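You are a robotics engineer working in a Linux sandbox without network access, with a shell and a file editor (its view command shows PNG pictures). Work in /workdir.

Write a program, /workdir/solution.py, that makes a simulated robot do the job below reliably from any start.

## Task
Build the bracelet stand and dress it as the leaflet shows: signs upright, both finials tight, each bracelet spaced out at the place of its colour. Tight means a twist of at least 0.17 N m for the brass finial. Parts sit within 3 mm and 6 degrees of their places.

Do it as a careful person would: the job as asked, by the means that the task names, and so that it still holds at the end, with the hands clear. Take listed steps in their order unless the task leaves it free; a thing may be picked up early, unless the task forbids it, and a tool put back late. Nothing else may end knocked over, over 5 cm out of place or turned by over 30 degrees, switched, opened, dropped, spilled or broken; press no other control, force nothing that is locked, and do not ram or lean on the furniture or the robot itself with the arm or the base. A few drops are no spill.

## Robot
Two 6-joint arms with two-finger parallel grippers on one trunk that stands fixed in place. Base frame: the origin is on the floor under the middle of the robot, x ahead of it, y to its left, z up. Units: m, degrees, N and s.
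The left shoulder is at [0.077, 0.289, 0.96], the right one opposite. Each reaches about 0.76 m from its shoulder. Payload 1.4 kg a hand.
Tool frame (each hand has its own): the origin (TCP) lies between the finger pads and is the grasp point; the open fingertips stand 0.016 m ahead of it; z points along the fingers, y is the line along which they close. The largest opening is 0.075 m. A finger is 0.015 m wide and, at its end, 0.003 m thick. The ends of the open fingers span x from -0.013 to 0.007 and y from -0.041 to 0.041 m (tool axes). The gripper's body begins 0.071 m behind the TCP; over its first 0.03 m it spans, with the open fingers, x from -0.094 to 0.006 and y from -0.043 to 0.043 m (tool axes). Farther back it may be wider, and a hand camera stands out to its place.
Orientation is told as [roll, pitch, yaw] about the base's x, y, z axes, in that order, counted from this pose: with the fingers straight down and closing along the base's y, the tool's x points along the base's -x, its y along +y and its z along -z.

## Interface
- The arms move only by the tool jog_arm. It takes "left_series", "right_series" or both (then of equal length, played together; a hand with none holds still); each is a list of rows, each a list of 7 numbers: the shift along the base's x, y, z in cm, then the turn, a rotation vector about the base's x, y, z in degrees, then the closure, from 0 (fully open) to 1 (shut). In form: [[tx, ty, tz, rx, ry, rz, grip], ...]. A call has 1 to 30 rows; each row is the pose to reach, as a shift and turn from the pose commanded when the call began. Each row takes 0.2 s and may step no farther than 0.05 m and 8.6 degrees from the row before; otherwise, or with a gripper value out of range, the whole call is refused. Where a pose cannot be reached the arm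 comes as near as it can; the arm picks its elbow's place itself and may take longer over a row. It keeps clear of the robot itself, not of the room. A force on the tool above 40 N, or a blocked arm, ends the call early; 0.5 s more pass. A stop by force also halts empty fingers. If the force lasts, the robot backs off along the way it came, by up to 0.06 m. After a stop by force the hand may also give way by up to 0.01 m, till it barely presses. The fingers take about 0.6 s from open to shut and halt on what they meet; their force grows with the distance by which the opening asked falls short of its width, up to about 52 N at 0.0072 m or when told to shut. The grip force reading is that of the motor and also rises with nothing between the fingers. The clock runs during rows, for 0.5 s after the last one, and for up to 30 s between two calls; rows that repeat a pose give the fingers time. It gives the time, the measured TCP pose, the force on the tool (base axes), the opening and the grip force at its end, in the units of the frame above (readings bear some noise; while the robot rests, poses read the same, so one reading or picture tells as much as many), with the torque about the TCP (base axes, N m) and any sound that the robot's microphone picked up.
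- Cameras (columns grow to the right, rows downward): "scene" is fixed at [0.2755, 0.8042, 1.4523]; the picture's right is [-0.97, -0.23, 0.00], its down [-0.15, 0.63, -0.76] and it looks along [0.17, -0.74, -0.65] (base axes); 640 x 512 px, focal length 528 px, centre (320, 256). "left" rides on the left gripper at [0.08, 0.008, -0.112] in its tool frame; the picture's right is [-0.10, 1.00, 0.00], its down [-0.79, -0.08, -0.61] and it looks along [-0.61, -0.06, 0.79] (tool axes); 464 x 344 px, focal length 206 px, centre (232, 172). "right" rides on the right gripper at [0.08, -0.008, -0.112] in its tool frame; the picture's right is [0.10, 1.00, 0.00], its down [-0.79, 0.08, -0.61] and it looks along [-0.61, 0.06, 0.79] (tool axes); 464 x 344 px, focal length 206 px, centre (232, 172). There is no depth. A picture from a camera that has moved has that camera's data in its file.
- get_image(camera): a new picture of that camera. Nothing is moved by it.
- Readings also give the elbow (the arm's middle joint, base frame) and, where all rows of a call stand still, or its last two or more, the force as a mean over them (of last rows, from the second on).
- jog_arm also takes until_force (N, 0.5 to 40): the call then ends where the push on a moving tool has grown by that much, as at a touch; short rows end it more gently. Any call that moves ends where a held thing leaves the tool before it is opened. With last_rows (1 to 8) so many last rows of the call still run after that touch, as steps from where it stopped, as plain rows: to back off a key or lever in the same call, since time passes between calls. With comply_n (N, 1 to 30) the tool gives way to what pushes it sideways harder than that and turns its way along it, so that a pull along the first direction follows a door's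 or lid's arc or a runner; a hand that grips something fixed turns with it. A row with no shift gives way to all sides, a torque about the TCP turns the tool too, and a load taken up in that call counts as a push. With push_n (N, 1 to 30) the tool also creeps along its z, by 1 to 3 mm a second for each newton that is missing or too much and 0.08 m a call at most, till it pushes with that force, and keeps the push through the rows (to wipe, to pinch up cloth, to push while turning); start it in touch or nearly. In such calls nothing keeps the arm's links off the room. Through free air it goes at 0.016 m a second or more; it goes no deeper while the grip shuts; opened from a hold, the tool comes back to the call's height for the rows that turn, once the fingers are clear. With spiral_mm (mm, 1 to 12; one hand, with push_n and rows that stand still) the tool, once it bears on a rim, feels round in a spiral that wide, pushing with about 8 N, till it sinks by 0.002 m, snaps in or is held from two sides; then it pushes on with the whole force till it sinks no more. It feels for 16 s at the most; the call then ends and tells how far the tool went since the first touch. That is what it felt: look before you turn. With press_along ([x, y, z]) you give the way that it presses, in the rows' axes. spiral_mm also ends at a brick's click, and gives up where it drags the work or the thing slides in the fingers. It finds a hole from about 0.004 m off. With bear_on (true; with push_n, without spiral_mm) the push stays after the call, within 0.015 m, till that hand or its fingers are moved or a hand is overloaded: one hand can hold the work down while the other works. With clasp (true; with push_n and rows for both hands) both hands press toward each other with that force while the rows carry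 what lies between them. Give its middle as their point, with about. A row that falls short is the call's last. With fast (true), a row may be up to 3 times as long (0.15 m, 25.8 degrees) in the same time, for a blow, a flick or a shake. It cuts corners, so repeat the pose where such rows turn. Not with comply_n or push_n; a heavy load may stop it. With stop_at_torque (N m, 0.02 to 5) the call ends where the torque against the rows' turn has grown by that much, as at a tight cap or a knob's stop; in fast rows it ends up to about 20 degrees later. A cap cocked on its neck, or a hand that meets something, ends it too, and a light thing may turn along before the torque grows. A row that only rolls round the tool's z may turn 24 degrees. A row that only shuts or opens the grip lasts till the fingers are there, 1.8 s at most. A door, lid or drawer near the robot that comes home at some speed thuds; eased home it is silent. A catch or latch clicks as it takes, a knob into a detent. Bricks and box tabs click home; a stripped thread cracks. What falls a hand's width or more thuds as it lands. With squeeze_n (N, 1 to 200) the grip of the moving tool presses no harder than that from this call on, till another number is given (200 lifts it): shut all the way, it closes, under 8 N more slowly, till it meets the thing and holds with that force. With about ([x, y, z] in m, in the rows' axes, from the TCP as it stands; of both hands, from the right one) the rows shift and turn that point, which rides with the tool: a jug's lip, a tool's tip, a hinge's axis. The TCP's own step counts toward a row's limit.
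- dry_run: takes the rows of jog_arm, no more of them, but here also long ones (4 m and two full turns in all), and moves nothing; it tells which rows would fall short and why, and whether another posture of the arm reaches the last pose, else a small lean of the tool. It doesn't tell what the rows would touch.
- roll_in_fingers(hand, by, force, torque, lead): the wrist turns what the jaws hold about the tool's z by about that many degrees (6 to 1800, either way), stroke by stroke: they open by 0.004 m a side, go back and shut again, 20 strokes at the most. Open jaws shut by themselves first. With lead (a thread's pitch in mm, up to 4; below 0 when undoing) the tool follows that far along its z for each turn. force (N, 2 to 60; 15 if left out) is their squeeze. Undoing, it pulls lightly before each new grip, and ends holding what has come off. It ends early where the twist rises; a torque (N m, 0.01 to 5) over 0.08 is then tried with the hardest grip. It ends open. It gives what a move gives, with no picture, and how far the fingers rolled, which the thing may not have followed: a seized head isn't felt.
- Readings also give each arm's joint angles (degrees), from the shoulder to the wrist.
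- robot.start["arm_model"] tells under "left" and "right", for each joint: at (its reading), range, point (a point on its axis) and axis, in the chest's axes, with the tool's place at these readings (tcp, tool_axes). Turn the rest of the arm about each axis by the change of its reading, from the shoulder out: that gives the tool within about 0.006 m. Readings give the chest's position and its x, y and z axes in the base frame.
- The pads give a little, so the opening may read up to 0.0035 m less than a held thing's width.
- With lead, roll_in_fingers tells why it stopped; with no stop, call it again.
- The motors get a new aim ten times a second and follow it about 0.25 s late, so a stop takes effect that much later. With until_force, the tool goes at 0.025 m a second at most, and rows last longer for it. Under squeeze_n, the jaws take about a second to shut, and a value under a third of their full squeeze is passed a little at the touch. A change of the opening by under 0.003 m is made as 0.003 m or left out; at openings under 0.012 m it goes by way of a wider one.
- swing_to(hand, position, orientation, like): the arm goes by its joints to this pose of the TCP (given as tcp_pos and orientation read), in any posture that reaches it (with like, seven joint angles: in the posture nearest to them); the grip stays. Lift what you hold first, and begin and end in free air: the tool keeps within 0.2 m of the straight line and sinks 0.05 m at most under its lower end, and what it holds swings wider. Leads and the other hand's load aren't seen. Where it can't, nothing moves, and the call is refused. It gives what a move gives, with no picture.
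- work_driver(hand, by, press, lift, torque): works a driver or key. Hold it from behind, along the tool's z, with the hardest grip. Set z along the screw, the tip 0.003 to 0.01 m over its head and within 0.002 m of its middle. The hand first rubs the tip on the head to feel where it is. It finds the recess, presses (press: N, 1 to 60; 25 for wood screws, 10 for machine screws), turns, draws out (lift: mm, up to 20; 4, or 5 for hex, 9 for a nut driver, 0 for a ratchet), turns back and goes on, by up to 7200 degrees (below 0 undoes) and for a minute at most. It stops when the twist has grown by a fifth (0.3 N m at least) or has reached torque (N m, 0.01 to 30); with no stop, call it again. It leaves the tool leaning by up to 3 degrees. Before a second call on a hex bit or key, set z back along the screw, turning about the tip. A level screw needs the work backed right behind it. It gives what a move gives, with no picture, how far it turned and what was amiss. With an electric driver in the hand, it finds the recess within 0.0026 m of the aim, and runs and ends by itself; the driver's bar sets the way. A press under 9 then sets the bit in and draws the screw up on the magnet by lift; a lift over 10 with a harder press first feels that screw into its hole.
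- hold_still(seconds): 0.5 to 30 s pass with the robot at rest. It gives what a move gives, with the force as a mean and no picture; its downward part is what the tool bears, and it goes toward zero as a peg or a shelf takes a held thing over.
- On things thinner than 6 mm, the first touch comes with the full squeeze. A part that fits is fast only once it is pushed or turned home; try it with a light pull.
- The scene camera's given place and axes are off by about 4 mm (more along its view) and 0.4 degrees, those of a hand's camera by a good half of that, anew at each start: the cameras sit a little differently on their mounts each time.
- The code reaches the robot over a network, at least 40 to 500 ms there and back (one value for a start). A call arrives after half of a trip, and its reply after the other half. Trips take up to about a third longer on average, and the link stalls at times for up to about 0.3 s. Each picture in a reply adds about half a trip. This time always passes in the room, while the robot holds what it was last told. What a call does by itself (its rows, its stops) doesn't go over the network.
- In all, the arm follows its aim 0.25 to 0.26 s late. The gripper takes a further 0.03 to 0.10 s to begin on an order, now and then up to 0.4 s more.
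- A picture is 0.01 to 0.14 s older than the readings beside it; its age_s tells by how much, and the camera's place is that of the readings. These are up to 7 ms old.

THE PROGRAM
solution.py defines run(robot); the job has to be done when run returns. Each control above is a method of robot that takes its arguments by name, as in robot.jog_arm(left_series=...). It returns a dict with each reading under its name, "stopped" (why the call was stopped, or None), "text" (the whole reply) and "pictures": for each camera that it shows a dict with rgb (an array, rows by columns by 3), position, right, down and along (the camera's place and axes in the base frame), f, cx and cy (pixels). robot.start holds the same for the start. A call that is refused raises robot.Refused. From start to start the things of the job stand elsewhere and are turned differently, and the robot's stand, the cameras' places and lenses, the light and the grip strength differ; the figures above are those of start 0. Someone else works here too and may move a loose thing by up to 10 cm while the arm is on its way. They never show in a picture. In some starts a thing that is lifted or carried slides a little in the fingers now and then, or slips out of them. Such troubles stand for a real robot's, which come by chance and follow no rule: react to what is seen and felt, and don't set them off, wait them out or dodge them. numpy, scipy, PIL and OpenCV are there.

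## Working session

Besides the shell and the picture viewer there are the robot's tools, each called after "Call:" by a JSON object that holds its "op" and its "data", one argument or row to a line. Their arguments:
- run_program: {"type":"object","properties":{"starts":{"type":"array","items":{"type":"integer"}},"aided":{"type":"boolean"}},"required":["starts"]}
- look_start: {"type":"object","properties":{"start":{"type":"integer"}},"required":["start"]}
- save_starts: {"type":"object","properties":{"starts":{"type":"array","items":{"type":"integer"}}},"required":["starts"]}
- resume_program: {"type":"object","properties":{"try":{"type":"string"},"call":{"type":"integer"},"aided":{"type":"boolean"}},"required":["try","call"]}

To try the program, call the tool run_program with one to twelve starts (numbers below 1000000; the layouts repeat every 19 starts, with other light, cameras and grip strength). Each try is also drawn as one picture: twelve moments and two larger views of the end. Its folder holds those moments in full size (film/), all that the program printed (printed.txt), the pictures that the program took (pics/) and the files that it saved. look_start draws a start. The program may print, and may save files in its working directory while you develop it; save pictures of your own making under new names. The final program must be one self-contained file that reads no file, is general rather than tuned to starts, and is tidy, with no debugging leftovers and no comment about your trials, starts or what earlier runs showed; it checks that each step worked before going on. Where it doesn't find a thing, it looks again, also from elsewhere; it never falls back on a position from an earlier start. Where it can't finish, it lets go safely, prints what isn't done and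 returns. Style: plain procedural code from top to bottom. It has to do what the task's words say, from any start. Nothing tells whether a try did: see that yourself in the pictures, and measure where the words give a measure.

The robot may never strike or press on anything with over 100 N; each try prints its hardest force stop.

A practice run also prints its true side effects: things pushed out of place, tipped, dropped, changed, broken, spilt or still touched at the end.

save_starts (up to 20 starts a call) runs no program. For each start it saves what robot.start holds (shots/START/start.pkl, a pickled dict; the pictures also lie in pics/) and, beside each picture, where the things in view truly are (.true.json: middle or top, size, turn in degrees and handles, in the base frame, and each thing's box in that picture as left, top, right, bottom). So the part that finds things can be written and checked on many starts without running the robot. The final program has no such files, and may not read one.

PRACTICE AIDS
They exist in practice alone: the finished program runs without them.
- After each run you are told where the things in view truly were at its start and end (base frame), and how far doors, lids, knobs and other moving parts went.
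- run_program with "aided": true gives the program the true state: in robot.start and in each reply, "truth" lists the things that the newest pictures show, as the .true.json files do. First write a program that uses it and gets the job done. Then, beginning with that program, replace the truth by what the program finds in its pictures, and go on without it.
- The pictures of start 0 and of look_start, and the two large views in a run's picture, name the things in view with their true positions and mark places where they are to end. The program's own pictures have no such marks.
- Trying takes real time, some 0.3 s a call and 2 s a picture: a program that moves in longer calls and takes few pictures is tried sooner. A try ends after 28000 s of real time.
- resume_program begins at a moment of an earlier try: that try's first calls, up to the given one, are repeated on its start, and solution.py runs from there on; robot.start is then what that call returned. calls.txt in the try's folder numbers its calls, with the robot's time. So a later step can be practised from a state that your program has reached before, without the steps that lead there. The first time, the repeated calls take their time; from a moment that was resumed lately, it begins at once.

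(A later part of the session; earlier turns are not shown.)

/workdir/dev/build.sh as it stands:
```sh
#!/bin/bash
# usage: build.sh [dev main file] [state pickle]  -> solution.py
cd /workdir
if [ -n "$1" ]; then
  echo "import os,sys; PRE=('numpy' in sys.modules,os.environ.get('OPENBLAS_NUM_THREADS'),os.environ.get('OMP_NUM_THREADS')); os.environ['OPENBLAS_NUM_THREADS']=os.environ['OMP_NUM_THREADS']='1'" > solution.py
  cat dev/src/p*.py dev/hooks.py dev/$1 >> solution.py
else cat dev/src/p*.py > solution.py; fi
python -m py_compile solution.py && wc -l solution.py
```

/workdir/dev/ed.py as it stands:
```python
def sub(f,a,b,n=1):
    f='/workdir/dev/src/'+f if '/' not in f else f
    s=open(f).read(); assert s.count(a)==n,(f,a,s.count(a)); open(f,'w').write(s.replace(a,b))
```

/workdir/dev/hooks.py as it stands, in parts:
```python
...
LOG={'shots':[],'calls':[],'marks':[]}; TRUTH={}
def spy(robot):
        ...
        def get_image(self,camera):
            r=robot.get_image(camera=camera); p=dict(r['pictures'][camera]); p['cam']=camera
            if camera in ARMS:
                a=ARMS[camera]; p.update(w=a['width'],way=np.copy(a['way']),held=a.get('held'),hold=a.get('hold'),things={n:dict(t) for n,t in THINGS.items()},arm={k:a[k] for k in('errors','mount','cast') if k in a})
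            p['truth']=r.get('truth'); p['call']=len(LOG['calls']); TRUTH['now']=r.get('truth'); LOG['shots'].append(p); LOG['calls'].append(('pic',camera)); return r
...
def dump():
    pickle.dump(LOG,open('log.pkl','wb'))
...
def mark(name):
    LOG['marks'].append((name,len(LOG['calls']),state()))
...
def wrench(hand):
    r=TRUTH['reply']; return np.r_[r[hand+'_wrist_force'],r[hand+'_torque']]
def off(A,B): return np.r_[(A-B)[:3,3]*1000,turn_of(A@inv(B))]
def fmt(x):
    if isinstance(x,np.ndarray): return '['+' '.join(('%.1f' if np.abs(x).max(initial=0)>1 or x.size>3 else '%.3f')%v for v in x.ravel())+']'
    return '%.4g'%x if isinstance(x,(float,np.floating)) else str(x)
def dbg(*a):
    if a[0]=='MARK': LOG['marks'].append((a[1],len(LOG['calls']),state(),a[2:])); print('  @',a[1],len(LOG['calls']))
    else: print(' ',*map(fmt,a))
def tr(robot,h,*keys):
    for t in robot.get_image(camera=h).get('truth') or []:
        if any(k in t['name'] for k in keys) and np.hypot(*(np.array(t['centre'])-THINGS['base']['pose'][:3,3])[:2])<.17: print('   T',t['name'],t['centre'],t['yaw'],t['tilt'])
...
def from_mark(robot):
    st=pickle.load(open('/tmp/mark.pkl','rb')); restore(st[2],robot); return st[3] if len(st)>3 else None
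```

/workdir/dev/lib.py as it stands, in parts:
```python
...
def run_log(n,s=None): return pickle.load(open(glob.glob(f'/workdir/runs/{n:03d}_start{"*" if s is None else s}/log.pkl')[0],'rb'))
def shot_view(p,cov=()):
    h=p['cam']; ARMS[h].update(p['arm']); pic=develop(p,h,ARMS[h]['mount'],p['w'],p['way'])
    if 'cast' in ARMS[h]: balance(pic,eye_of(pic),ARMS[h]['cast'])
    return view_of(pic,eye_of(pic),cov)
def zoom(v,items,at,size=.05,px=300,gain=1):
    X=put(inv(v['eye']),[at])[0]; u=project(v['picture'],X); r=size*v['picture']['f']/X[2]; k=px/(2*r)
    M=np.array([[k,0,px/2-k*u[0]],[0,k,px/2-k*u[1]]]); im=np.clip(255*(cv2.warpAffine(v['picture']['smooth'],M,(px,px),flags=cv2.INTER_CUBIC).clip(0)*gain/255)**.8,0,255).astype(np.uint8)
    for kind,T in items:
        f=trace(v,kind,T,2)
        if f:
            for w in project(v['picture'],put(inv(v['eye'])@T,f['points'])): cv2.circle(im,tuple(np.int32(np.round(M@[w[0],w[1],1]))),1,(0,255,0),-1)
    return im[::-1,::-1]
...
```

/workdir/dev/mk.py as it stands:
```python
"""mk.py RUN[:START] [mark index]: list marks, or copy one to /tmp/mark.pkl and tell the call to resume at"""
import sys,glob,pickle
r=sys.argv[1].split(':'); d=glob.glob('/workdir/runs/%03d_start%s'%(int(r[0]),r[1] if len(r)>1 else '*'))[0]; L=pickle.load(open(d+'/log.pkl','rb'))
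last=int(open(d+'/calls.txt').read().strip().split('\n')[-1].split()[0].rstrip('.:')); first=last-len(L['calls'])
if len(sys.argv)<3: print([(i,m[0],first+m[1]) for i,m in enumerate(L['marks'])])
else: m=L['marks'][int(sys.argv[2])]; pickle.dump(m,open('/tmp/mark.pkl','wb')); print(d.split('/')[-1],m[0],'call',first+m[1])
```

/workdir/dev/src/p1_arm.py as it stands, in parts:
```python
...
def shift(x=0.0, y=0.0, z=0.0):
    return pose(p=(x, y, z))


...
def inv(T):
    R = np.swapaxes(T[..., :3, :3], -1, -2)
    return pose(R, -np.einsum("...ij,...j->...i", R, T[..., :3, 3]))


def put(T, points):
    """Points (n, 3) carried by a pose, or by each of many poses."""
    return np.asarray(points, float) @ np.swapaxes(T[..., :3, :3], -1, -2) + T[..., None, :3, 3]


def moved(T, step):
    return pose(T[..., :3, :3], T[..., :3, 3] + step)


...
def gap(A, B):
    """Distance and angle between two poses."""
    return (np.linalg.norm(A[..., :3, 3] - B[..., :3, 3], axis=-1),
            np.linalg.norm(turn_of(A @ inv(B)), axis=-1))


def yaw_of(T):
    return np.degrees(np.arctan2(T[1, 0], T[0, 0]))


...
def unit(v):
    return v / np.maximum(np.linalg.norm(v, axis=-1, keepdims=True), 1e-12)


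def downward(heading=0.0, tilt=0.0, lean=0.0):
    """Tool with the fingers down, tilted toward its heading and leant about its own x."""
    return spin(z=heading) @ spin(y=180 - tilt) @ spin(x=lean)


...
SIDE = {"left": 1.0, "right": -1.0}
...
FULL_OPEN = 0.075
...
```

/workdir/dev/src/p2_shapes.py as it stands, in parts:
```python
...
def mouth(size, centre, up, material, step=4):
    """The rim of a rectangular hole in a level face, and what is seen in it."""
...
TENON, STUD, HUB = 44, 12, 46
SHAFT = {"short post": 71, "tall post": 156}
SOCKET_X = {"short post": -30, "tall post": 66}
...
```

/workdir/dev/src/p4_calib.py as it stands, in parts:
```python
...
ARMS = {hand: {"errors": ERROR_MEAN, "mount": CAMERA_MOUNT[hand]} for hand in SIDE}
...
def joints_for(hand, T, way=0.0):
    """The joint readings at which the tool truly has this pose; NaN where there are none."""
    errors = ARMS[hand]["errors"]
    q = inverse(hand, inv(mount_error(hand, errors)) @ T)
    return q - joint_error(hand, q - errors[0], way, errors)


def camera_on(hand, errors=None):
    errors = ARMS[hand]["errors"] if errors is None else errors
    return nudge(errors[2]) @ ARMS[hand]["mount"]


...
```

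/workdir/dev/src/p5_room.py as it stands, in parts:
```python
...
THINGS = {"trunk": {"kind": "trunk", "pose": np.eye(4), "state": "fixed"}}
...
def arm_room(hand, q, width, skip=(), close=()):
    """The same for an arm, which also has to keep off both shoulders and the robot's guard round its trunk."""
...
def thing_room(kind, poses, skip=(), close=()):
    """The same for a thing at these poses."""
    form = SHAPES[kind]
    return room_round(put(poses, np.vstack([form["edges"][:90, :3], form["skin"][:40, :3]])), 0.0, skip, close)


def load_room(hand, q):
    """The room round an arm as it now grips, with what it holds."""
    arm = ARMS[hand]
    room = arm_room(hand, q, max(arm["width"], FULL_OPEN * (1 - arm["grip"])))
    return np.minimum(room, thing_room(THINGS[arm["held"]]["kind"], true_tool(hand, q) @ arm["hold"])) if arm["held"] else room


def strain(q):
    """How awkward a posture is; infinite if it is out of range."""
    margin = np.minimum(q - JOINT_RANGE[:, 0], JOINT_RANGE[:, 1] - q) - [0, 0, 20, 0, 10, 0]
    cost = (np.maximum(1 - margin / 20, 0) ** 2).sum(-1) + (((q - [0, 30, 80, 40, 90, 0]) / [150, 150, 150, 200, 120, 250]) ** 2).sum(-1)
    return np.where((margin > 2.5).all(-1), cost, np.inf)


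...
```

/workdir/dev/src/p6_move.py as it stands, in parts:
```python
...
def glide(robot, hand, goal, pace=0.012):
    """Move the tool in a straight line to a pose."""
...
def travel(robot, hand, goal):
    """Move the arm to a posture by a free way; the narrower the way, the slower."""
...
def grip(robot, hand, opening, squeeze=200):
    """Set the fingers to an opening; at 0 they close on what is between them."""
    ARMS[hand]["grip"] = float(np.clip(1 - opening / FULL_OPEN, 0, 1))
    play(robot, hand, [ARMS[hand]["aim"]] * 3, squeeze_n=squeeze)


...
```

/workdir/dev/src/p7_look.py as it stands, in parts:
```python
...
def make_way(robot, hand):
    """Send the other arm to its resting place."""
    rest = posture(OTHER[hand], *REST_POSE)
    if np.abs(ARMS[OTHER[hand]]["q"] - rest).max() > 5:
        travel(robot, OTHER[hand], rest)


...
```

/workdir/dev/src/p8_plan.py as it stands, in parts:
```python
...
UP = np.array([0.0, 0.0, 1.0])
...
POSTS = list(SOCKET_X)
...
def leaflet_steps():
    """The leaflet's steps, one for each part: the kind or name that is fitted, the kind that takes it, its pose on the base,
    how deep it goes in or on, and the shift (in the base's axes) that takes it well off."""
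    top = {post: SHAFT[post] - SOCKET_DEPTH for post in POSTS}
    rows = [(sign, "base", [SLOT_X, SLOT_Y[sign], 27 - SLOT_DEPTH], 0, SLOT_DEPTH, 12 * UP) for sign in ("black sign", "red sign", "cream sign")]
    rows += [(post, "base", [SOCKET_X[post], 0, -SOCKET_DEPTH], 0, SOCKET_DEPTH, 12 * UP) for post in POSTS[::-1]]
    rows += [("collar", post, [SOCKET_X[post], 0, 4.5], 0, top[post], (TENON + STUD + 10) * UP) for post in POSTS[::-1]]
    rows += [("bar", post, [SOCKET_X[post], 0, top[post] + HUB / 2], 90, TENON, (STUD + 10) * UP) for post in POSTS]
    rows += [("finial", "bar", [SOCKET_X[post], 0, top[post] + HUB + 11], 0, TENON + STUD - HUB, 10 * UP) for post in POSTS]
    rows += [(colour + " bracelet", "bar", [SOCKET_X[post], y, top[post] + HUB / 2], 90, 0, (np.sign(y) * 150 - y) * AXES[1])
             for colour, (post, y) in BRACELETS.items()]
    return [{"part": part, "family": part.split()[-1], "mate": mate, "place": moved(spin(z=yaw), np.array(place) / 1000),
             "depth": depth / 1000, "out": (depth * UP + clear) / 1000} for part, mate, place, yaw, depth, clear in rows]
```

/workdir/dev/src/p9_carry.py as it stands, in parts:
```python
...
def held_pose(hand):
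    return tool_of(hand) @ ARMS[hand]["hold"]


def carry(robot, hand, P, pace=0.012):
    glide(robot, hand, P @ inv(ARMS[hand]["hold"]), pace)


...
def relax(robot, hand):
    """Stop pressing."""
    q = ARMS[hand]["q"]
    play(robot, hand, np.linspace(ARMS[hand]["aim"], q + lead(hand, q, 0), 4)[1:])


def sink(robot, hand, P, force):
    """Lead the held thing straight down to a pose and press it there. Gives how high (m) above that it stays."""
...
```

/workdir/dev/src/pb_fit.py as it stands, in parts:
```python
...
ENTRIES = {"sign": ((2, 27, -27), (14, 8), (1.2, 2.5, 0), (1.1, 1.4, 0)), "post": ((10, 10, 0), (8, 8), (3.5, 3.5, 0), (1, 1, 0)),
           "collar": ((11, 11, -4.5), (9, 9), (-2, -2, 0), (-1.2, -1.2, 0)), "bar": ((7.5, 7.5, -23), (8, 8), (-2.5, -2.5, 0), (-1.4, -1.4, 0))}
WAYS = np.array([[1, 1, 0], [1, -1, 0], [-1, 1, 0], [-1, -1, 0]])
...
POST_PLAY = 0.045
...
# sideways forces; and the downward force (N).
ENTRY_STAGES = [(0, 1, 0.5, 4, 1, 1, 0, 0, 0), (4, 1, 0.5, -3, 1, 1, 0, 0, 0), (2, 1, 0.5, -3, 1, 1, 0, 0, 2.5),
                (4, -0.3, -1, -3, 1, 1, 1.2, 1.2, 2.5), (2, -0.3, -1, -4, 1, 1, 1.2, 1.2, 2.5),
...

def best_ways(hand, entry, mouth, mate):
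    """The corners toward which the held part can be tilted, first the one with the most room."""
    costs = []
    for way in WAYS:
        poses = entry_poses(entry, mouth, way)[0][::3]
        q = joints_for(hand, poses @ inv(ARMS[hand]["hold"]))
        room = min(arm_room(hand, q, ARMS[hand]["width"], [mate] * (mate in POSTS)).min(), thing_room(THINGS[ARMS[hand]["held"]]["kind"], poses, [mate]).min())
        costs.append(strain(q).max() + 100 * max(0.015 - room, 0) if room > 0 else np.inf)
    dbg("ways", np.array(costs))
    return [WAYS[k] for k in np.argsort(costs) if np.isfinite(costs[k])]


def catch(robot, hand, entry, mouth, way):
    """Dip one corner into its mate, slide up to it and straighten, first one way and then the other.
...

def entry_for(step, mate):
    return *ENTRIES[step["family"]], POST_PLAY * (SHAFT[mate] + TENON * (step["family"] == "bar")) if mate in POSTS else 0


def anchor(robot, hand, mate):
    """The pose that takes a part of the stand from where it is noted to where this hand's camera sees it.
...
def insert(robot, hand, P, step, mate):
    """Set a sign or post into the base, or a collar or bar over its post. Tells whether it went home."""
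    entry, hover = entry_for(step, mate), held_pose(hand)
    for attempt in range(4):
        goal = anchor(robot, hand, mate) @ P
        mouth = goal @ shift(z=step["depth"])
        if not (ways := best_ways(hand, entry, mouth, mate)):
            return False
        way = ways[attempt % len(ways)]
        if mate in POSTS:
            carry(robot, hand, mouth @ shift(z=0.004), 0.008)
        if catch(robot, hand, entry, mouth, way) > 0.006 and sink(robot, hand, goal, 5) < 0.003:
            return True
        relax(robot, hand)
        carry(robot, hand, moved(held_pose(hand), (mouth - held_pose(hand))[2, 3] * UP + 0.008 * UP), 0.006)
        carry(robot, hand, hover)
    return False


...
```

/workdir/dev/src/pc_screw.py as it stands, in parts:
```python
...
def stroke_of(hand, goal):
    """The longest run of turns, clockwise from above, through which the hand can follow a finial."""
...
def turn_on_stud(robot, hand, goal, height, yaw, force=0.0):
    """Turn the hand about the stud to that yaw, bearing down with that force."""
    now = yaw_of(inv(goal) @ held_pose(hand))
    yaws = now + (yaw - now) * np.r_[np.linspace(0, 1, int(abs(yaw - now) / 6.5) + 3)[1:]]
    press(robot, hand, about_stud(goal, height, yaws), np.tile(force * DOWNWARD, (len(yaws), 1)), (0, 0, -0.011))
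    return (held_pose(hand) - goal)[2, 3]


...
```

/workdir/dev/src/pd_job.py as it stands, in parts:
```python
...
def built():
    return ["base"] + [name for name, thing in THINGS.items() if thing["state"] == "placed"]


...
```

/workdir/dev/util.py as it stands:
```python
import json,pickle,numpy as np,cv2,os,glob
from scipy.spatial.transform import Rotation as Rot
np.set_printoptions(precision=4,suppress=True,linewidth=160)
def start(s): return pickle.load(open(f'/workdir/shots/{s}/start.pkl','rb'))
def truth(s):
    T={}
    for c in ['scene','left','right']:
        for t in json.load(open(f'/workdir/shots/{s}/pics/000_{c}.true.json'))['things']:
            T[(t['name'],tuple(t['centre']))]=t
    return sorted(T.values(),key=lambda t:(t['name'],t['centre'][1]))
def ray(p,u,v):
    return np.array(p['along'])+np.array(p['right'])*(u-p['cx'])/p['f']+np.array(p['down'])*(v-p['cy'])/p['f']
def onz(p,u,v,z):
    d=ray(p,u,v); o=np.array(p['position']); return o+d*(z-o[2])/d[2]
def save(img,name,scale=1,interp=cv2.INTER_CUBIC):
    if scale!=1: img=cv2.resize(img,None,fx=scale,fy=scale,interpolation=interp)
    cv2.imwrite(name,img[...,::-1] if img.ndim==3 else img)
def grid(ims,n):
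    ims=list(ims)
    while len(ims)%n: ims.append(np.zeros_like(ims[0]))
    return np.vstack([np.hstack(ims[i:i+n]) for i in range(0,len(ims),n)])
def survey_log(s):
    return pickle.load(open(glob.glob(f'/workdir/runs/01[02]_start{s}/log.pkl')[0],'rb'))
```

View /tmp/o.png

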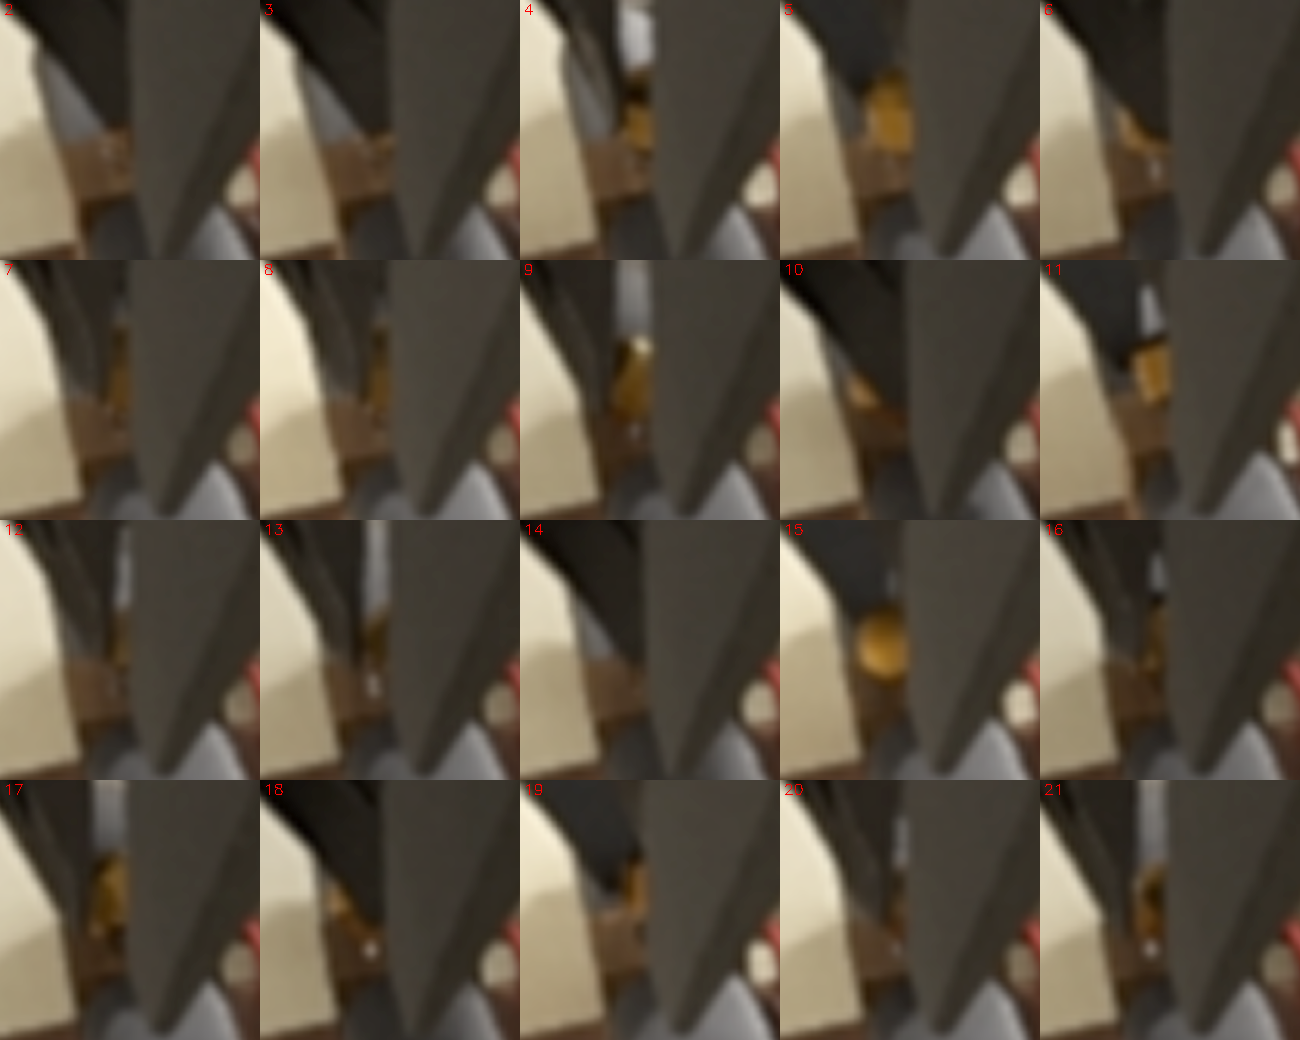

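```bash
cd /workdir/dev; export OMP_NUM_THREADS=1 OPENBLAS_NUM_THREADS=1; cat > fin3.py <<'E'
from lib import *
L=run_log(40)
for i in (0,5,-1): print([x['centre'] for x in L['shots'][i]['truth'][10:]])
import collections
for r in (9,10,11,12):
    for d in glob.glob(f'/workdir/runs/{r:03d}_start*/log.pkl')[:1]:
        X=pickle.load(open(d,'rb')); S=X['shots'] if isinstance(X,dict) else X
        try: print(r,collections.Counter(len(p['truth']) for p in S if p.get('truth') is not None),[t for p in S for t in (p.get('truth') or []) if 'fin' in t['name']][:2])
        except Exception as e: print(r,e)
E
python fin3.py | cut -c1-1500; ls ../runs/040_start1/pics | head -8; cat ../runs/040_start1/pics/*_left.json | head -c 600
```

```text
[[0.276, -0.363, 0.778], [0.25, 0.145, 0.75], [0.297, 0.334, 0.778], [0.356, -0.523, 0.774], [0.299, 0.286, 0.778], [0.264, 0.472, 0.75]]
[[0.276, -0.363, 0.778], [0.25, 0.145, 0.75], [0.297, 0.334, 0.778], [0.356, -0.523, 0.774], [0.299, 0.286, 0.778], [0.264, 0.472, 0.75]]
[[0.276, -0.363, 0.778], [0.25, 0.145, 0.75], [0.297, 0.334, 0.778], [0.356, -0.523, 0.774], [0.299, 0.286, 0.778], [0.264, 0.472, 0.75]]
9 Counter({16: 88}) []
10 'list' object has no attribute 'get'
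11 'tuple' object has no attribute 'get'
12 'list' object has no attribute 'get'
595_right.json
595_right.png
597_right.json
597_right.png
599_left.json
599_left.png
601_left.json
601_left.png
{"position": [0.367, 0.3588, 1.068], "right": [0.981, -0.0096, 0.1939], "down": [-0.1761, -0.4637, 0.8683], "along": [0.0815, -0.886, -0.4565], "f": 206.0, "cx": 232.0, "cy": 172.0, "age_s": 0.131}{"position": [0.3671, 0.3588, 1.0681], "right": [0.9809, -0.0096, 0.1942], "down": [-0.1764, -0.4636, 0.8683], "along": [0.0816, -0.886, -0.4565], "f": 206.0, "cx": 232.0, "cy": 172.0, "age_s": 0.133}{"position": [0.3672, 0.3588, 1.0682], "right": [0.9808, -0.0097, 0.1946], "down": [-0.1768, -0.4635, 0.8683], "along": [0.0818, -0.8861, -0.4563], "f": 206.0, "cx": 232.0, "cy": 172.0, "age_s": 0.123}{"
```

```bash
cd /workdir/dev; cat > ex19.py <<'E'
def run(robot):
    robot=spy(robot); hand,P,back=from_mark(robot); arm=ARMS[hand]
    try:
        for tilt in (85,105):
            T=moved(downward(60,tilt),[.36,-.08,1.06]); q=joints_for(hand,T); print(q,strain(q))
            travel(robot,hand,q); F=held_pose(hand); best=None
            grip(robot,'left',FULL_OPEN)
            for h in range(-150,-30,10):
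              for t in range(0,100,10):
                for d in (.17,):
                    R=downward(h,t); C=R@camera_on('left'); S=put(C,[[0,-.3*d,.95*d]])[0]; U=moved(R,F[:3,3]-S); ql=joints_for('left',U)
                    e=(U@camera_on('left'))[:3,3]; c=unit(e-F[:3,3])@F[:3,2]+strain(ql)*.1
                    if np.isfinite(c) and load_room('left',ql)>.03 and gap(U,T)[0]>.11 and (best is None or c<best[0]): best=c,ql,h,t
            print(best); travel(robot,'left',best[1]); robot.get_image(camera='left'); LOG['marks'].append(F)
            make_way(robot,hand)
    except Exception: traceback.print_exc(limit=-2)
    dump()
E
./build.sh ex19.py
```

```text
1997 solution.py
```

Call:
{"op": "resume_program", "data": {
  "try": "037_start1",
  "call": 525
}}

```text
start 1: the program ran to its end; ended at 1422 s after 2 calls; force stops 0; side effects: bar finial high is still touched; picture: runs/041_start1/film.png
truly, at the start (base frame, m): weighted stand base middle [0.469, -0.025, 0.754], turned 80.0 degrees; short oak post middle [0.505, 0.2, 0.809], turned -90.0 degrees; square brass collar middle [0.582, 0.15, 0.744], turned 129.0 degrees; velvet bar middle [0.401, 0.306, 0.763], turned -90.0 degrees; tall oak post middle [0.505, 0.26, 0.852], turned -90.0 degrees; square brass collar middle [0.563, 0.307, 0.744], turned 179.0 degrees; velvet bar middle [0.39, -0.308, 0.763], turned -90.0 degrees; sign plate middle [0.51, -0.245, 0.773], turned -90.0 degrees; sign plate middle [0.55, -0.245, 0.773], turned -90.0 degrees; sign plate middle [0.47, -0.245, 0.773], turned -90.0 degrees; wide laced bracelet middle [0.276, -0.363, 0.778], turned -103.0 degrees; wide laced bracelet middle [0.251, 0.143, 0.75], turned 166.0 degrees; wide laced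 bracelet middle [0.297, 0.334, 0.778], turned -87.0 degrees; wide laced bracelet middle [0.285, -0.052, 0.75], turned -156.0 degrees; wide laced bracelet middle [0.299, 0.286, 0.778], turned -87.0 degrees; wide laced bracelet middle [0.264, 0.472, 0.75], turned 96.0 degrees
truly, at the end (base frame, m): weighted stand base middle [0.363, 0.014, 0.754], turned -88.0 degrees; short oak post middle [0.333, 0.013, 0.809], turned -88.0 degrees; square brass collar middle [0.333, 0.013, 0.772], turned 92.0 degrees; velvet bar middle [0.333, 0.013, 0.84], turned 92.0 degrees; tall oak post middle [0.429, 0.016, 0.852], turned -88.0 degrees; square brass collar middle [0.429, 0.016, 0.772], turned -178.0 degrees; velvet bar middle [0.429, 0.015, 0.925], turned 92.0 degrees; sign plate middle [0.277, 0.011, 0.773], turned -89.0 degrees; sign plate middle [0.279, -0.053, 0.773], turned -88.0 degrees; wide laced bracelet middle [0.276, -0.363, 0.778], turned -103.0 degrees; wide laced bracelet middle [0.25, 0.145, 0.75], turned -26.0 degrees; wide laced bracelet middle [0.297, 0.334, 0.778], turned -87.0 degrees; wide laced bracelet middle [0.299, 0.286, 0.778], turned -87.0 degrees; wide laced bracelet middle [0.264, 0.472, 0.75], turned 96.0 degrees; wide laced bracelet middle [0.251, -0.183, 0.75], turned -106.0 degrees; wide laced bracelet middle [0.266, -0.41, 0.778], turned -103.0 degrees
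[ 20.51 -23.77 144.86 -25.34  49.05  -5.47] 0.8007258201300411
None
Traceback (most recent call last):
  File "solution.py", line 1994, in run
    print(best); travel(robot,'left',best[1]); robot.get_image(camera='left'); LOG['marks'].append(F)
                                     ~~~~^^^
TypeError: 'NoneType' object is not subscriptable
```

```bash
cd /workdir/dev; export OMP_NUM_THREADS=1 OPENBLAS_NUM_THREADS=1; cat > fin3.py <<'E'
from lib import *
st=pickle.load(open('/tmp/mark.pkl','rb'))[2]; THINGS.update(st['things'])
for h in SIDE: ARMS[h].update(st['arms'][h])
ARMS['left']['grip']=0
hand='right'; out=[]
for x in (.3,.4):
 for hd in (45,70,90):
  for tilt in (70,90,110):
    T=moved(downward(hd,tilt),[x,-.05,1.1]); q=joints_for(hand,T)
    if not np.isfinite(strain(q)): continue
    F=T@ARMS[hand]['hold']
    for h in range(-150,-30,15):
      for t in range(0,100,10):
        d=.2; R=downward(h,t); C=R@camera_on('left'); S=put(C,[[0,-.3*d,.95*d]])[0]; U=moved(R,F[:3,3]-S); ql=joints_for('left',U)
        e=(U@camera_on('left'))[:3,3]; c=unit(e-F[:3,3])@F[:3,2]+strain(ql)*.1+strain(q)*.1
        if np.isfinite(c): out.append((c,x,hd,tilt,h,t,load_room('left',ql),gap(U,T)[0],ql))
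for o in sorted(out,key=lambda o:o[0])[:6]: print(o)
E
python fin3.py
```

```text
(np.float64(-0.8226745577725639), 0.4, 90, 70, -75, 90, np.float64(0.04), np.float64(0.08478231406240495), array([ 20.2629,  -6.9611, 126.794 , -27.1254,  35.0435,  -0.5023]))
(np.float64(-0.8071338865096889), 0.3, 90, 70, -75, 90, np.float64(0.04), np.float64(0.08478231406240495), array([ 29.6889, -29.3626, 141.5292, -19.4592,  44.4759,  -0.3098]))
(np.float64(-0.8056210957452967), 0.4, 70, 90, -90, 80, np.float64(0.04), np.float64(0.08487951172942587), array([ 17.3681,   6.7629,  94.5464,  21.0397,  19.274 , -28.6983]))
(np.float64(-0.802972933438059), 0.4, 70, 90, -90, 70, np.float64(0.04), np.float64(0.08460346307658122), array([ 20.2536,  13.1713,  74.3267,  51.0476,  27.2447, -42.7613]))
(np.float64(-0.7975239507329628), 0.3, 90, 70, -90, 90, np.float64(0.04), np.float64(0.0851453710081934), array([ 21.3203, -15.8571, 133.9003, -25.848 ,  21.1058,   0.0346]))
(np.float64(-0.7967381076868159), 0.3, 90, 90, -90, 80, np.float64(0.04), np.float64(0.08545541282211329), array([ 23.8519, -15.0737, 116.4051,  14.2248,  25.0791, -21.1632]))
```

```bash
cd /workdir/dev; cat > ex19.py <<'E'
def run(robot):
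    robot=spy(robot); hand,P,back=from_mark(robot); arm=ARMS[hand]
    try:
        T=moved(downward(70,90),[.4,-.05,1.1]); travel(robot,hand,joints_for(hand,T)); F=held_pose(hand); LOG['marks'].append(F)
        for h,t in ((-90,80),(-90,70)):
            d=.2; R=downward(h,t); C=R@camera_on('left'); S=put(C,[[0,-.3*d,.95*d]])[0]; U=moved(R,F[:3,3]-S)
            travel(robot,'left',joints_for('left',moved(U,[0,.1,0]))); glide(robot,'left',U); robot.get_image(camera='left')
    except Exception: traceback.print_exc(limit=-2)
    dump()
E
./build.sh ex19.py
```

```text
1989 solution.py
```

Call:
{"op": "resume_program", "data": {
  "try": "037_start1",
  "call": 525
}}

```text
start 1: the program ran to its end; ended at 1444 s after 8 calls; force stops 0; side effects: bar finial high is still touched; picture: runs/042_start1/film.png
truly, at the start (base frame, m): weighted stand base middle [0.469, -0.025, 0.754], turned 80.0 degrees; short oak post middle [0.505, 0.2, 0.809], turned -90.0 degrees; square brass collar middle [0.582, 0.15, 0.744], turned 129.0 degrees; velvet bar middle [0.401, 0.306, 0.763], turned -90.0 degrees; tall oak post middle [0.505, 0.26, 0.852], turned -90.0 degrees; square brass collar middle [0.563, 0.307, 0.744], turned 179.0 degrees; velvet bar middle [0.39, -0.308, 0.763], turned -90.0 degrees; sign plate middle [0.51, -0.245, 0.773], turned -90.0 degrees; sign plate middle [0.55, -0.245, 0.773], turned -90.0 degrees; sign plate middle [0.47, -0.245, 0.773], turned -90.0 degrees; wide laced bracelet middle [0.276, -0.363, 0.778], turned -103.0 degrees; wide laced bracelet middle [0.251, 0.143, 0.75], turned 166.0 degrees; wide laced bracelet middle [0.297, 0.334, 0.778], turned -87.0 degrees; wide laced bracelet middle [0.285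, -0.052, 0.75], turned -156.0 degrees; wide laced bracelet middle [0.299, 0.286, 0.778], turned -87.0 degrees; wide laced bracelet middle [0.264, 0.472, 0.75], turned 96.0 degrees
truly, at the end (base frame, m): weighted stand base middle [0.363, 0.014, 0.754], turned -88.0 degrees; velvet bar middle [0.333, 0.013, 0.84], turned 92.0 degrees; velvet bar middle [0.429, 0.015, 0.925], turned 92.0 degrees; sign plate middle [0.277, 0.011, 0.773], turned -89.0 degrees; sign plate middle [0.279, -0.053, 0.773], turned -88.0 degrees; wide laced bracelet middle [0.276, -0.363, 0.778], turned -103.0 degrees; wide laced bracelet middle [0.297, 0.334, 0.778], turned -87.0 degrees; wide laced bracelet middle [0.356, -0.523, 0.774], turned -158.0 degrees; wide laced bracelet middle [0.299, 0.286, 0.778], turned -87.0 degrees; wide laced bracelet middle [0.264, 0.472, 0.75], turned 96.0 degrees; wide laced bracelet middle [0.251, -0.183, 0.75], turned -106.0 degrees; wide laced bracelet middle [0.266, -0.41, 0.778], turned -103.0 degrees; brass finial middle [0.397, -0.037, 1.097], turned -8.0 degrees; stand leaflet middle [0.733, -0.048, 0.873], turned -89.0 degrees
```

```bash
cd /workdir/dev; export OMP_NUM_THREADS=1 OPENBLAS_NUM_THREADS=1; cat > fin3.py <<'E'
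from lib import *
L=run_log(42); F=L['marks'][0]
save(grid([zoom(shot_view(p),[],F[:3,3],.03,480,g) for p in L['shots'] for g in (1,2.5)],2),'/tmp/o.png')
E
rm /tmp/o.png; python fin3.py
```

```text
(no output)
```

View /tmp/o.png

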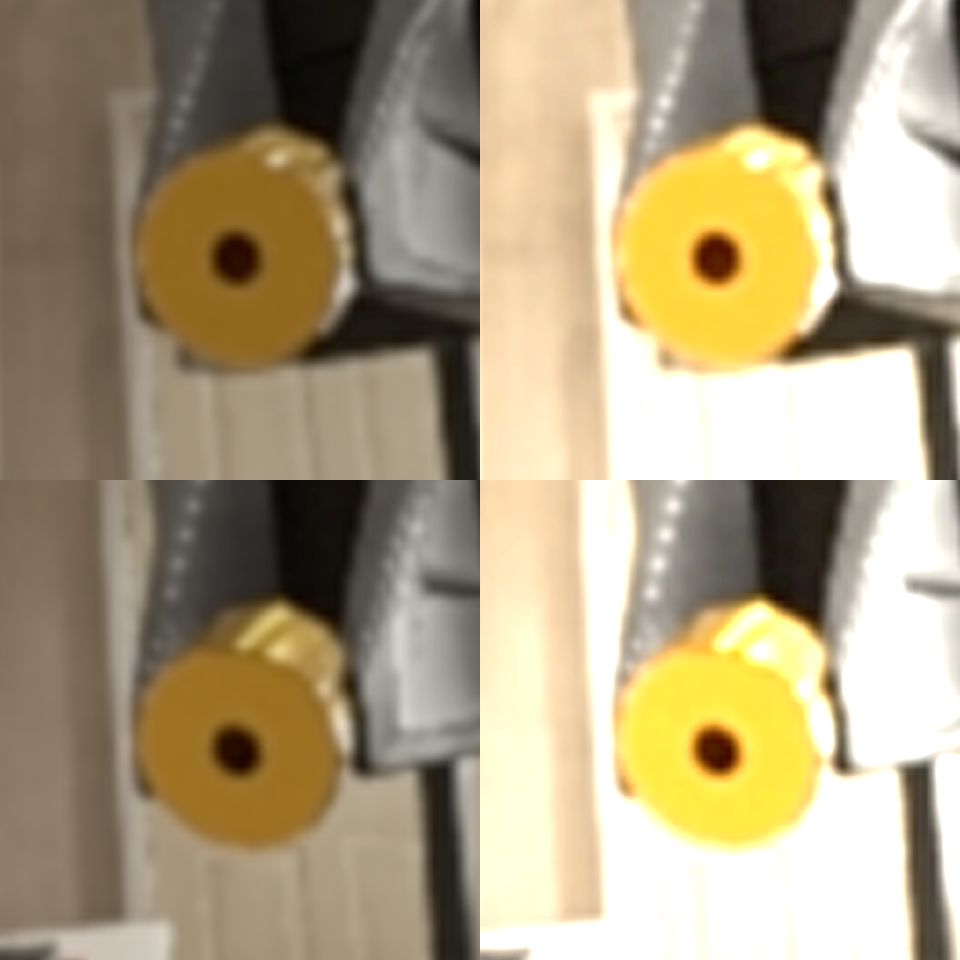

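```bash
cd /workdir/dev
python - <<'E'
from ed import sub
f='src/pb_fit.py'
sub(f,'''"bar": ((7.5, 7.5, -23), (8, 8), (-2.5, -2.5, 0), (-1.4, -1.4, 0))}''','''"bar": ((7.5, 7.5, -23), (8, 8), (-2.5, -2.5, 0), (-1.4, -1.4, 0)),
           "finial": ((2, 2, -11), (11, 11), (-1.8, -1.8, 0), (-1, -1, 0))}''')
sub(f,'''[(0, 1, 0.5, 4, 1, 1, 0, 0, 0), (4, 1, 0.5, -3, 1, 1, 0, 0, 0), (2, 1, 0.5, -3, 1, 1, 0, 0, 2.5),''','''[(0, 1, 0, 4, 1, 1, 0, 0, 0), (4, 1, 0, -3, 1, 1, 0, 0, 0), (2, 1, 0, -3, 1, 1, 0, 0, 2.5),''')
sub(f,'''def entry_for(step, mate):
    return *ENTRIES[step["family"]], POST_PLAY * (SHAFT[mate] + TENON * (step["family"] == "bar")) if mate in POSTS else 0
''','''def entry_for(step):
    """A kind's entry, widened by how far (mm) its post leans at that height."""
    corner, tilts, aside, force = ENTRIES[step["family"]]
    play = POST_PLAY * (SHAFT[step["post"]] + TENON * (step["family"] != "collar")) if step["post"] else 0
    return corner, tilts, np.array(aside) - play / 2 * (step["family"] != "finial"), force, play
''')
sub(f,'entry, hover = entry_for(step, mate), held_pose(hand)','entry, hover = entry_for(step), held_pose(hand)')
sub(f,'def best_ways(hand, entry, mouth, mate):','def best_ways(hand, entry, mouth, post):')
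sub(f,'''        room = min(arm_room(hand, q, ARMS[hand]["width"], [mate] * (mate in POSTS)).min(), thing_room(THINGS[ARMS[hand]["held"]]["kind"], poses, [mate]).min())''',
'''        room = min(arm_room(hand, q, ARMS[hand]["width"], [post]).min(), thing_room(THINGS[ARMS[hand]["held"]]["kind"], poses, [post or "base"]).min())''')
sub(f,'best_ways(hand, entry, mouth, mate)):','best_ways(hand, entry, mouth, step["post"])):')
sub(f,'        if mate in POSTS:\n            carry','        if step["post"]:\n            carry')
f='src/p8_plan.py'
sub(f,'''    return [{"part": part, "family": part.split()[-1], "mate": mate, "place"''','''    posts = lambda mate, x: None if mate == "base" else POSTS[list(SOCKET_X.values()).index(x)]
    return [{"part": part, "family": part.split()[-1], "mate": mate, "post": posts(mate, place[0]), "place"''')
E
cat > ex19.py <<'E'
def run(robot):
    robot=spy(robot); hand,P,back=from_mark(robot); step=leaflet_steps()[len(built())-1]; arm=ARMS[hand]
    for n,t in THINGS.items():
        if t['kind']=='bar': t['pose']=moved(t['pose'],.002*UP)
    P=moved(P,.002*UP); mate=min((o for o in built() if THINGS[o]['kind']=='bar'),key=lambda o:gap(THINGS[o]['pose'],P)[0])
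    try:
        entry,hover=entry_for(step),held_pose(hand); carry(robot,hand,hover)
        for attempt in range(8):
            goal=anchor(robot,hand,mate)@P; mouth=goal@shift(z=step['depth']); ways=best_ways(hand,entry,mouth,step['post']); way=ways[attempt%len(ways)]
            carry(robot,hand,mouth@shift(z=.004),.008)
            d=catch(robot,hand,entry,mouth,way); z=sink(robot,hand,goal,3) if d>.002 else 1
            print('RESULT',way,'%.1f %.1f'%(d*1000,z*1000),TRUTH['reply'].get('sound')); dbg('MARK','in',hand,goal)
            relax(robot,hand)
            carry(robot,hand,moved(held_pose(hand),(mouth-held_pose(hand))[2,3]*UP+.008*UP),.006); dbg('out',off(held_pose(hand),goal))
            carry(robot,hand,hover)
    except Exception: traceback.print_exc(limit=-2)
    dump()
E
./build.sh ex19.py
```

```text
2002 solution.py
```

Call:
{"op": "resume_program", "data": {
  "try": "037_start1",
  "call": 525
}}

```text
start 1: the program ran to its end; ended at 1619 s after 88 calls; force stops 0; side effects: bar finial high is still touched; picture: runs/043_start1/film.png
truly, at the start (base frame, m): weighted stand base middle [0.469, -0.025, 0.754], turned 80.0 degrees; short oak post middle [0.505, 0.2, 0.809], turned -90.0 degrees; square brass collar middle [0.582, 0.15, 0.744], turned 129.0 degrees; velvet bar middle [0.401, 0.306, 0.763], turned -90.0 degrees; tall oak post middle [0.505, 0.26, 0.852], turned -90.0 degrees; square brass collar middle [0.563, 0.307, 0.744], turned 179.0 degrees; velvet bar middle [0.39, -0.308, 0.763], turned -90.0 degrees; sign plate middle [0.51, -0.245, 0.773], turned -90.0 degrees; sign plate middle [0.55, -0.245, 0.773], turned -90.0 degrees; sign plate middle [0.47, -0.245, 0.773], turned -90.0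 degrees; wide laced bracelet middle [0.276, -0.363, 0.778], turned -103.0 degrees; wide laced bracelet middle [0.251, 0.143, 0.75], turned 166.0 degrees; wide laced bracelet middle [0.297, 0.334, 0.778], turned -87.0 degrees; wide laced bracelet middle [0.285, -0.052, 0.75], turned -156.0 degrees; wide laced bracelet middle [0.299, 0.286, 0.778], turned -87.0 degrees; wide laced bracelet middle [0.264, 0.472, 0.75], turned 96.0 degrees
truly, at the end (base frame, m): weighted stand base middle [0.363, 0.014, 0.754], turned -88.0 degrees; short oak post middle [0.333, 0.013, 0.809], turned -88.0 degrees; square brass collar middle [0.333, 0.013, 0.772], turned 92.0 degrees; velvet bar middle [0.333, 0.013, 0.84], turned 92.0 degrees; tall oak post middle [0.429, 0.016, 0.852], turned -88.0 degrees; square brass collar middle [0.429, 0.016, 0.772], turned -178.0 degrees; velvet bar middle [0.429, 0.015, 0.925], turned 92.0 degrees; sign plate middle [0.275, 0.075, 0.773], turned -89.0 degrees; sign plate middle [0.277, 0.011, 0.773], turned -89.0 degrees; sign plate middle [0.279, -0.053, 0.773], turned -88.0 degrees; wide laced bracelet middle [0.276, -0.363, 0.778], turned -103.0 degrees; wide laced bracelet middle [0.25, 0.145, 0.75], turned 112.0 degrees; wide laced bracelet middle [0.297, 0.334, 0.778], turned -87.0 degrees; wide laced bracelet middle [0.356, -0.523, 0.774], turned -158.0 degrees; wide laced bracelet middle [0.299, 0.286, 0.778], turned -87.0 degrees; wide laced bracelet middle [0.264, 0.472, 0.75], turned 96.0 degrees
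 0.1]
RESULT [-1  1  0] 9.7 -0.4 None
  @ in 31
  out [-1.4 -0.8 14.0 -0.4 -0.1 0.3]
  hold [-0.1 0.0 -0.2 -0.0 -0.0 0.0] 0.56 0.5474 0.0243
  base [0.3 0.1 0.1 0.0 -0.0 0.2] 0.7119
  mate [-0.6 0.3 -0.0 -0.6 -0.0 -0.2] 0.7469
  ways [1.3 inf 1.3 1.3]
  catch [1.000 1.000] [0.9 2.9 1.8]
     .. [1.1 1.2 -1.3] [-11.4 11.0 0.2]
     .. [-6.1 -6.7 -2.2] [-11.0 11.0 -0.1]
     .. [-6.0 -7.5 -6.3] [-11.5 0.6 -0.1]
     .. [-3.4 -4.8 -9.6] [-0.805 0.804 -0.517]
  sunk [0.8 -1.2 -0.4 -0.0 -0.0 -0.1]
RESULT [1 1 0] 9.6 -0.4 None
  @ in 42
  out [-1.1 -3.1 15.5 -0.4 0.2 -0.1]
  hold [-0.0 -0.0 -0.2 -0.0 -0.2 0.0] 0.5852 0.5686 0.024
  base [0.3 0.1 0.2 0.0 -0.0 0.2] 0.6949
  mate [-0.4 0.5 0.2 -0.6 -0.1 -0.2] 0.7527
  ways [1.3 inf 1.3 1.3]
  catch [-1.000 -1.000] [-4.3 -2.5 -1.0]
     .. [-0.2 0.8 -1.9] [11.5 -11.4 0.1]
     .. [3.8 4.5 -1.3] [10.9 -11.0 -0.3]
     .. [5.6 6.0 -6.4] [10.7 0.3 0.4]
     .. [0.5 2.7 -9.4] [0.363 0.632 0.384]
  sunk [0.4 -0.2 -0.6 -0.0 -0.2 0.1]
RESULT [-1 -1  0] 9.4 -0.6 None
  @ in 53
  out [-1.7 -2.0 15.0 -0.4 0.1 0.2]
  hold [-0.0 -0.0 -0.2 -0.0 -0.1 0.0] 0.5871 0.57 0.024
  base [0.1 0.4 -0.1 0.0 0.0 0.2] 0.6897
  mate [-0.6 0.4 -0.1 -0.4 -0.0 -0.2] 0.7184
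  ways [1.3 inf 1.3 1.3]
  catch [-1.000 1.000] [-4.3 2.0 -0.6]
     .. [-0.8 -0.6 -2.0] [-11.6 -11.4 0.1]
     .. [3.2 -4.9 -1.7] [-11.0 -10.9 0.3]
     .. [5.2 -8.0 -6.4] [-11.3 0.1 -0.4]
     .. [-0.4 -4.0 -9.7] [-0.689 0.508 -0.396]
  sunk [0.4 -0.6 -0.3 0.1 -0.3 -0.2]
RESULT [-1  1  0] 9.7 -0.3 None
  @ in 64
  out [-0.2 -2.8 14.9 -0.3 -0.2 -0.3]
  hold [-0.1 -0.0 -0.1 -0.0 -0.1 0.0] 0.5675 0.5464 0.024
  base [0.5 0.0 0.1 0.1 -0.0 0.2] 0.6667
  mate [-0.4 0.4 0.0 -0.5 -0.1 -0.3] 0.7053
  ways [1.3 inf 1.3 1.3]
  catch [1.000 1.000] [0.2 2.8 2.2]
     .. [1.4 0.9 -1.4] [-11.4 11.0 0.1]
     .. [-7.7 -7.3 -3.2] [-11.0 11.0 -0.1]
     .. [-6.6 -7.8 -6.2] [-10.9 0.5 0.2]
     .. [-2.6 -3.6 -9.6] [-0.676 0.542 -0.406]
  sunk [0.2 -0.7 -0.1 -0.0 -0.2 -0.1]
RESULT [1 1 0] 9.6 -0.1 None
  @ in 75
  out [-0.4 -3.3 14.7 -0.4 -0.0 -0.2]
  hold [-0.0 -0.0 -0.2 -0.0 -0.1 0.0] 0.5343 0.531 0.024
  base [-0.1 0.3 -0.1 0.0 0.0 0.3] 0.6818
  mate [-0.9 0.8 -0.2 -0.6 -0.0 -0.3] 0.7393
  ways [1.3 inf 1.3 1.3]
  catch [-1.000 -1.000] [-4.6 -2.2 0.0]
     .. [-2.0 -0.1 -1.3] [11.3 -11.1 0.1]
     .. [3.4 4.7 -0.6] [10.8 -11.0 -0.4]
     .. [5.2 5.0 0.4] [11.2 -0.8 -0.0]
     .. [2.6 3.5 -0.3] [0.398 -0.655 0.342]
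RESULT [-1 -1  0] 0.3 1000.0 None
  @ in 85
  out [-1.3 2.4 14.4 0.3 0.1 0.3]
```

```bash
cd /workdir; head -70 runs/043_start1/printed.txt; grep RESULT runs/043_start1/printed.txt
```

```text
  hold [-0.1 -0.0 -0.2 -0.0 0.0 0.0] 0.5794 0.55 0.0243
  base [0.5 -0.6 -0.0 0.0 0.0 0.1] 0.7119
  mate [-0.0 -0.1 -0.2 -0.6 -0.1 -0.1] 0.7062
  ways [1.3 inf 1.3 1.3]
  catch [1.000 1.000] [0.9 3.1 2.6]
     .. [1.3 0.2 -1.2] [-11.5 11.2 0.3]
     .. [-5.9 -5.1 -0.9] [-10.9 10.6 0.1]
     .. [-5.7 -8.1 -2.8] [-11.8 -0.3 0.2]
     .. [-3.2 -4.5 -9.2] [-0.730 0.357 -0.416]
  sunk [1.5 -0.4 -0.1 0.2 -0.2 -0.4]
RESULT [1 1 0] 9.2 -0.1 None
  @ in 9
  out [0.5 -0.9 15.5 -0.1 -0.0 -0.3]
  hold [-0.1 -0.0 -0.2 -0.0 -0.1 0.0] 0.5703 0.5465 0.0243
  base [0.7 -0.6 -0.1 0.0 0.0 0.1] 0.6833
  mate [0.1 0.1 -0.2 -0.6 -0.1 -0.3] 0.7007
  ways [1.3 inf 1.3 1.3]
  catch [-1.000 -1.000] [-4.3 -2.6 -0.6]
     .. [-1.1 -0.2 -1.1] [11.4 -11.0 -0.1]
     .. [3.4 4.6 -0.7] [11.0 -11.0 -0.3]
     .. [5.4 6.2 -6.5] [10.9 0.1 0.4]
     .. [-0.1 3.0 -9.4] [0.297 0.488 0.416]
  sunk [0.4 -0.3 -0.2 -0.1 -0.5 -0.0]
RESULT [-1 -1  0] 9.4 -0.2 None
  @ in 20
  out [-2.2 -2.2 14.2 -0.5 -0.1 0.1]
  hold [-0.2 -0.0 -0.1 -0.0 -0.2 0.0] 0.5807 0.5487 0.0243
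  base [1.0 -0.2 0.2 0.0 0.0 0.0] 0.6415
  mate [0.5 -0.5 0.0 -0.4 -0.1 -0.6] 0.7252
  ways [1.3 inf 1.3 1.3]
  catch [-1.000 1.000] [-4.6 2.4 -0.6]
     .. [-1.1 -0.7 -2.0] [-11.4 -11.1 0.1]
     .. [3.3 -5.4 -1.5] [-10.9 -11.1 0.5]
     .. [5.3 -7.9 -6.2] [-11.2 0.2 -0.4]
     .. [-0.8 -2.9 -9.7] [-0.797 0.841 -0.500]
  sunk [0.4 -0.3 -0.4 0.0 -0.3 0.1]
RESULT [-1  1  0] 9.7 -0.4 None
  @ in 31
  out [-1.4 -0.8 14.0 -0.4 -0.1 0.3]
  hold [-0.1 0.0 -0.2 -0.0 -0.0 0.0] 0.56 0.5474 0.0243
  base [0.3 0.1 0.1 0.0 -0.0 0.2] 0.7119
  mate [-0.6 0.3 -0.0 -0.6 -0.0 -0.2] 0.7469
  ways [1.3 inf 1.3 1.3]
  catch [1.000 1.000] [0.9 2.9 1.8]
     .. [1.1 1.2 -1.3] [-11.4 11.0 0.2]
     .. [-6.1 -6.7 -2.2] [-11.0 11.0 -0.1]
     .. [-6.0 -7.5 -6.3] [-11.5 0.6 -0.1]
     .. [-3.4 -4.8 -9.6] [-0.805 0.804 -0.517]
  sunk [0.8 -1.2 -0.4 -0.0 -0.0 -0.1]
RESULT [1 1 0] 9.6 -0.4 None
  @ in 42
  out [-1.1 -3.1 15.5 -0.4 0.2 -0.1]
  hold [-0.0 -0.0 -0.2 -0.0 -0.2 0.0] 0.5852 0.5686 0.024
  base [0.3 0.1 0.2 0.0 -0.0 0.2] 0.6949
  mate [-0.4 0.5 0.2 -0.6 -0.1 -0.2] 0.7527
  ways [1.3 inf 1.3 1.3]
  catch [-1.000 -1.000] [-4.3 -2.5 -1.0]
     .. [-0.2 0.8 -1.9] [11.5 -11.4 0.1]
     .. [3.8 4.5 -1.3] [10.9 -11.0 -0.3]
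     .. [5.6 6.0 -6.4] [10.7 0.3 0.4]
     .. [0.5 2.7 -9.4] [0.363 0.632 0.384]
  sunk [0.4 -0.2 -0.6 -0.0 -0.2 0.1]
RESULT [-1 -1  0] 9.4 -0.6 None
  @ in 53
  out [-1.7 -2.0 15.0 -0.4 0.1 0.2]
  hold [-0.0 -0.0 -0.2 -0.0 -0.1 0.0] 0.5871 0.57 0.024
  base [0.1 0.4 -0.1 0.0 0.0 0.2] 0.6897
  mate [-0.6 0.4 -0.1 -0.4 -0.0 -0.2] 0.7184
  ways [1.3 inf 1.3 1.3]
  catch [-1.000 1.000] [-4.3 2.0 -0.6]
RESULT [1 1 0] 9.2 -0.1 None
RESULT [-1 -1  0] 9.4 -0.2 None
RESULT [-1  1  0] 9.7 -0.4 None
RESULT [1 1 0] 9.6 -0.4 None
RESULT [-1 -1  0] 9.4 -0.6 None
RESULT [-1  1  0] 9.7 -0.3 None
RESULT [1 1 0] 9.6 -0.1 None
RESULT [-1 -1  0] 0.3 1000.0 None
```

```bash
cd /workdir/dev; python mk.py 43 0; cat > ex19.py <<'E'
def run(robot):
    robot=spy(robot); hand,goal=from_mark(robot); arm=ARMS[hand]
    def show(*a):
        print(*a,fmt(off(held_pose(hand),goal)),'%.3f'%wrench(hand)[5],TRUTH['reply'].get('sound') or '',arm['width'],TRUTH['reply'][hand+'_grasp_force'])
    try:
        yaws=stroke_of(hand,goal); print(yaws[[0,-1]]); y=0
        for k in range(8):
            while y>yaws[-1]:
                y=max(y-25,yaws[-1]); turn_on_stud(robot,hand,goal,-.001,y,3); lag=yaw_of(inv(goal)@held_pose(hand))-y; show('turn',y,'lag %.2f'%lag)
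                if lag>1.2: dbg('MARK','tight',hand,goal); tr(robot,hand,'velvet','base'); raise KeyError
            turn_on_stud(robot,hand,goal,.003,y,-2); show('pull'); turn_on_stud(robot,hand,goal,-.001,y,3); tr(robot,hand,'velvet')
            relax(robot,hand); grip(robot,hand,.038); y=yaws[0]; turn_on_stud(robot,hand,goal,0,y); grip(robot,hand,0); show('grip'); dbg('MARK','grip',hand,goal)
    except Exception: traceback.print_exc(limit=-2)
    dump()
E
./build.sh ex19.py
```

```text
043_start1 in call 534
1999 solution.py
```

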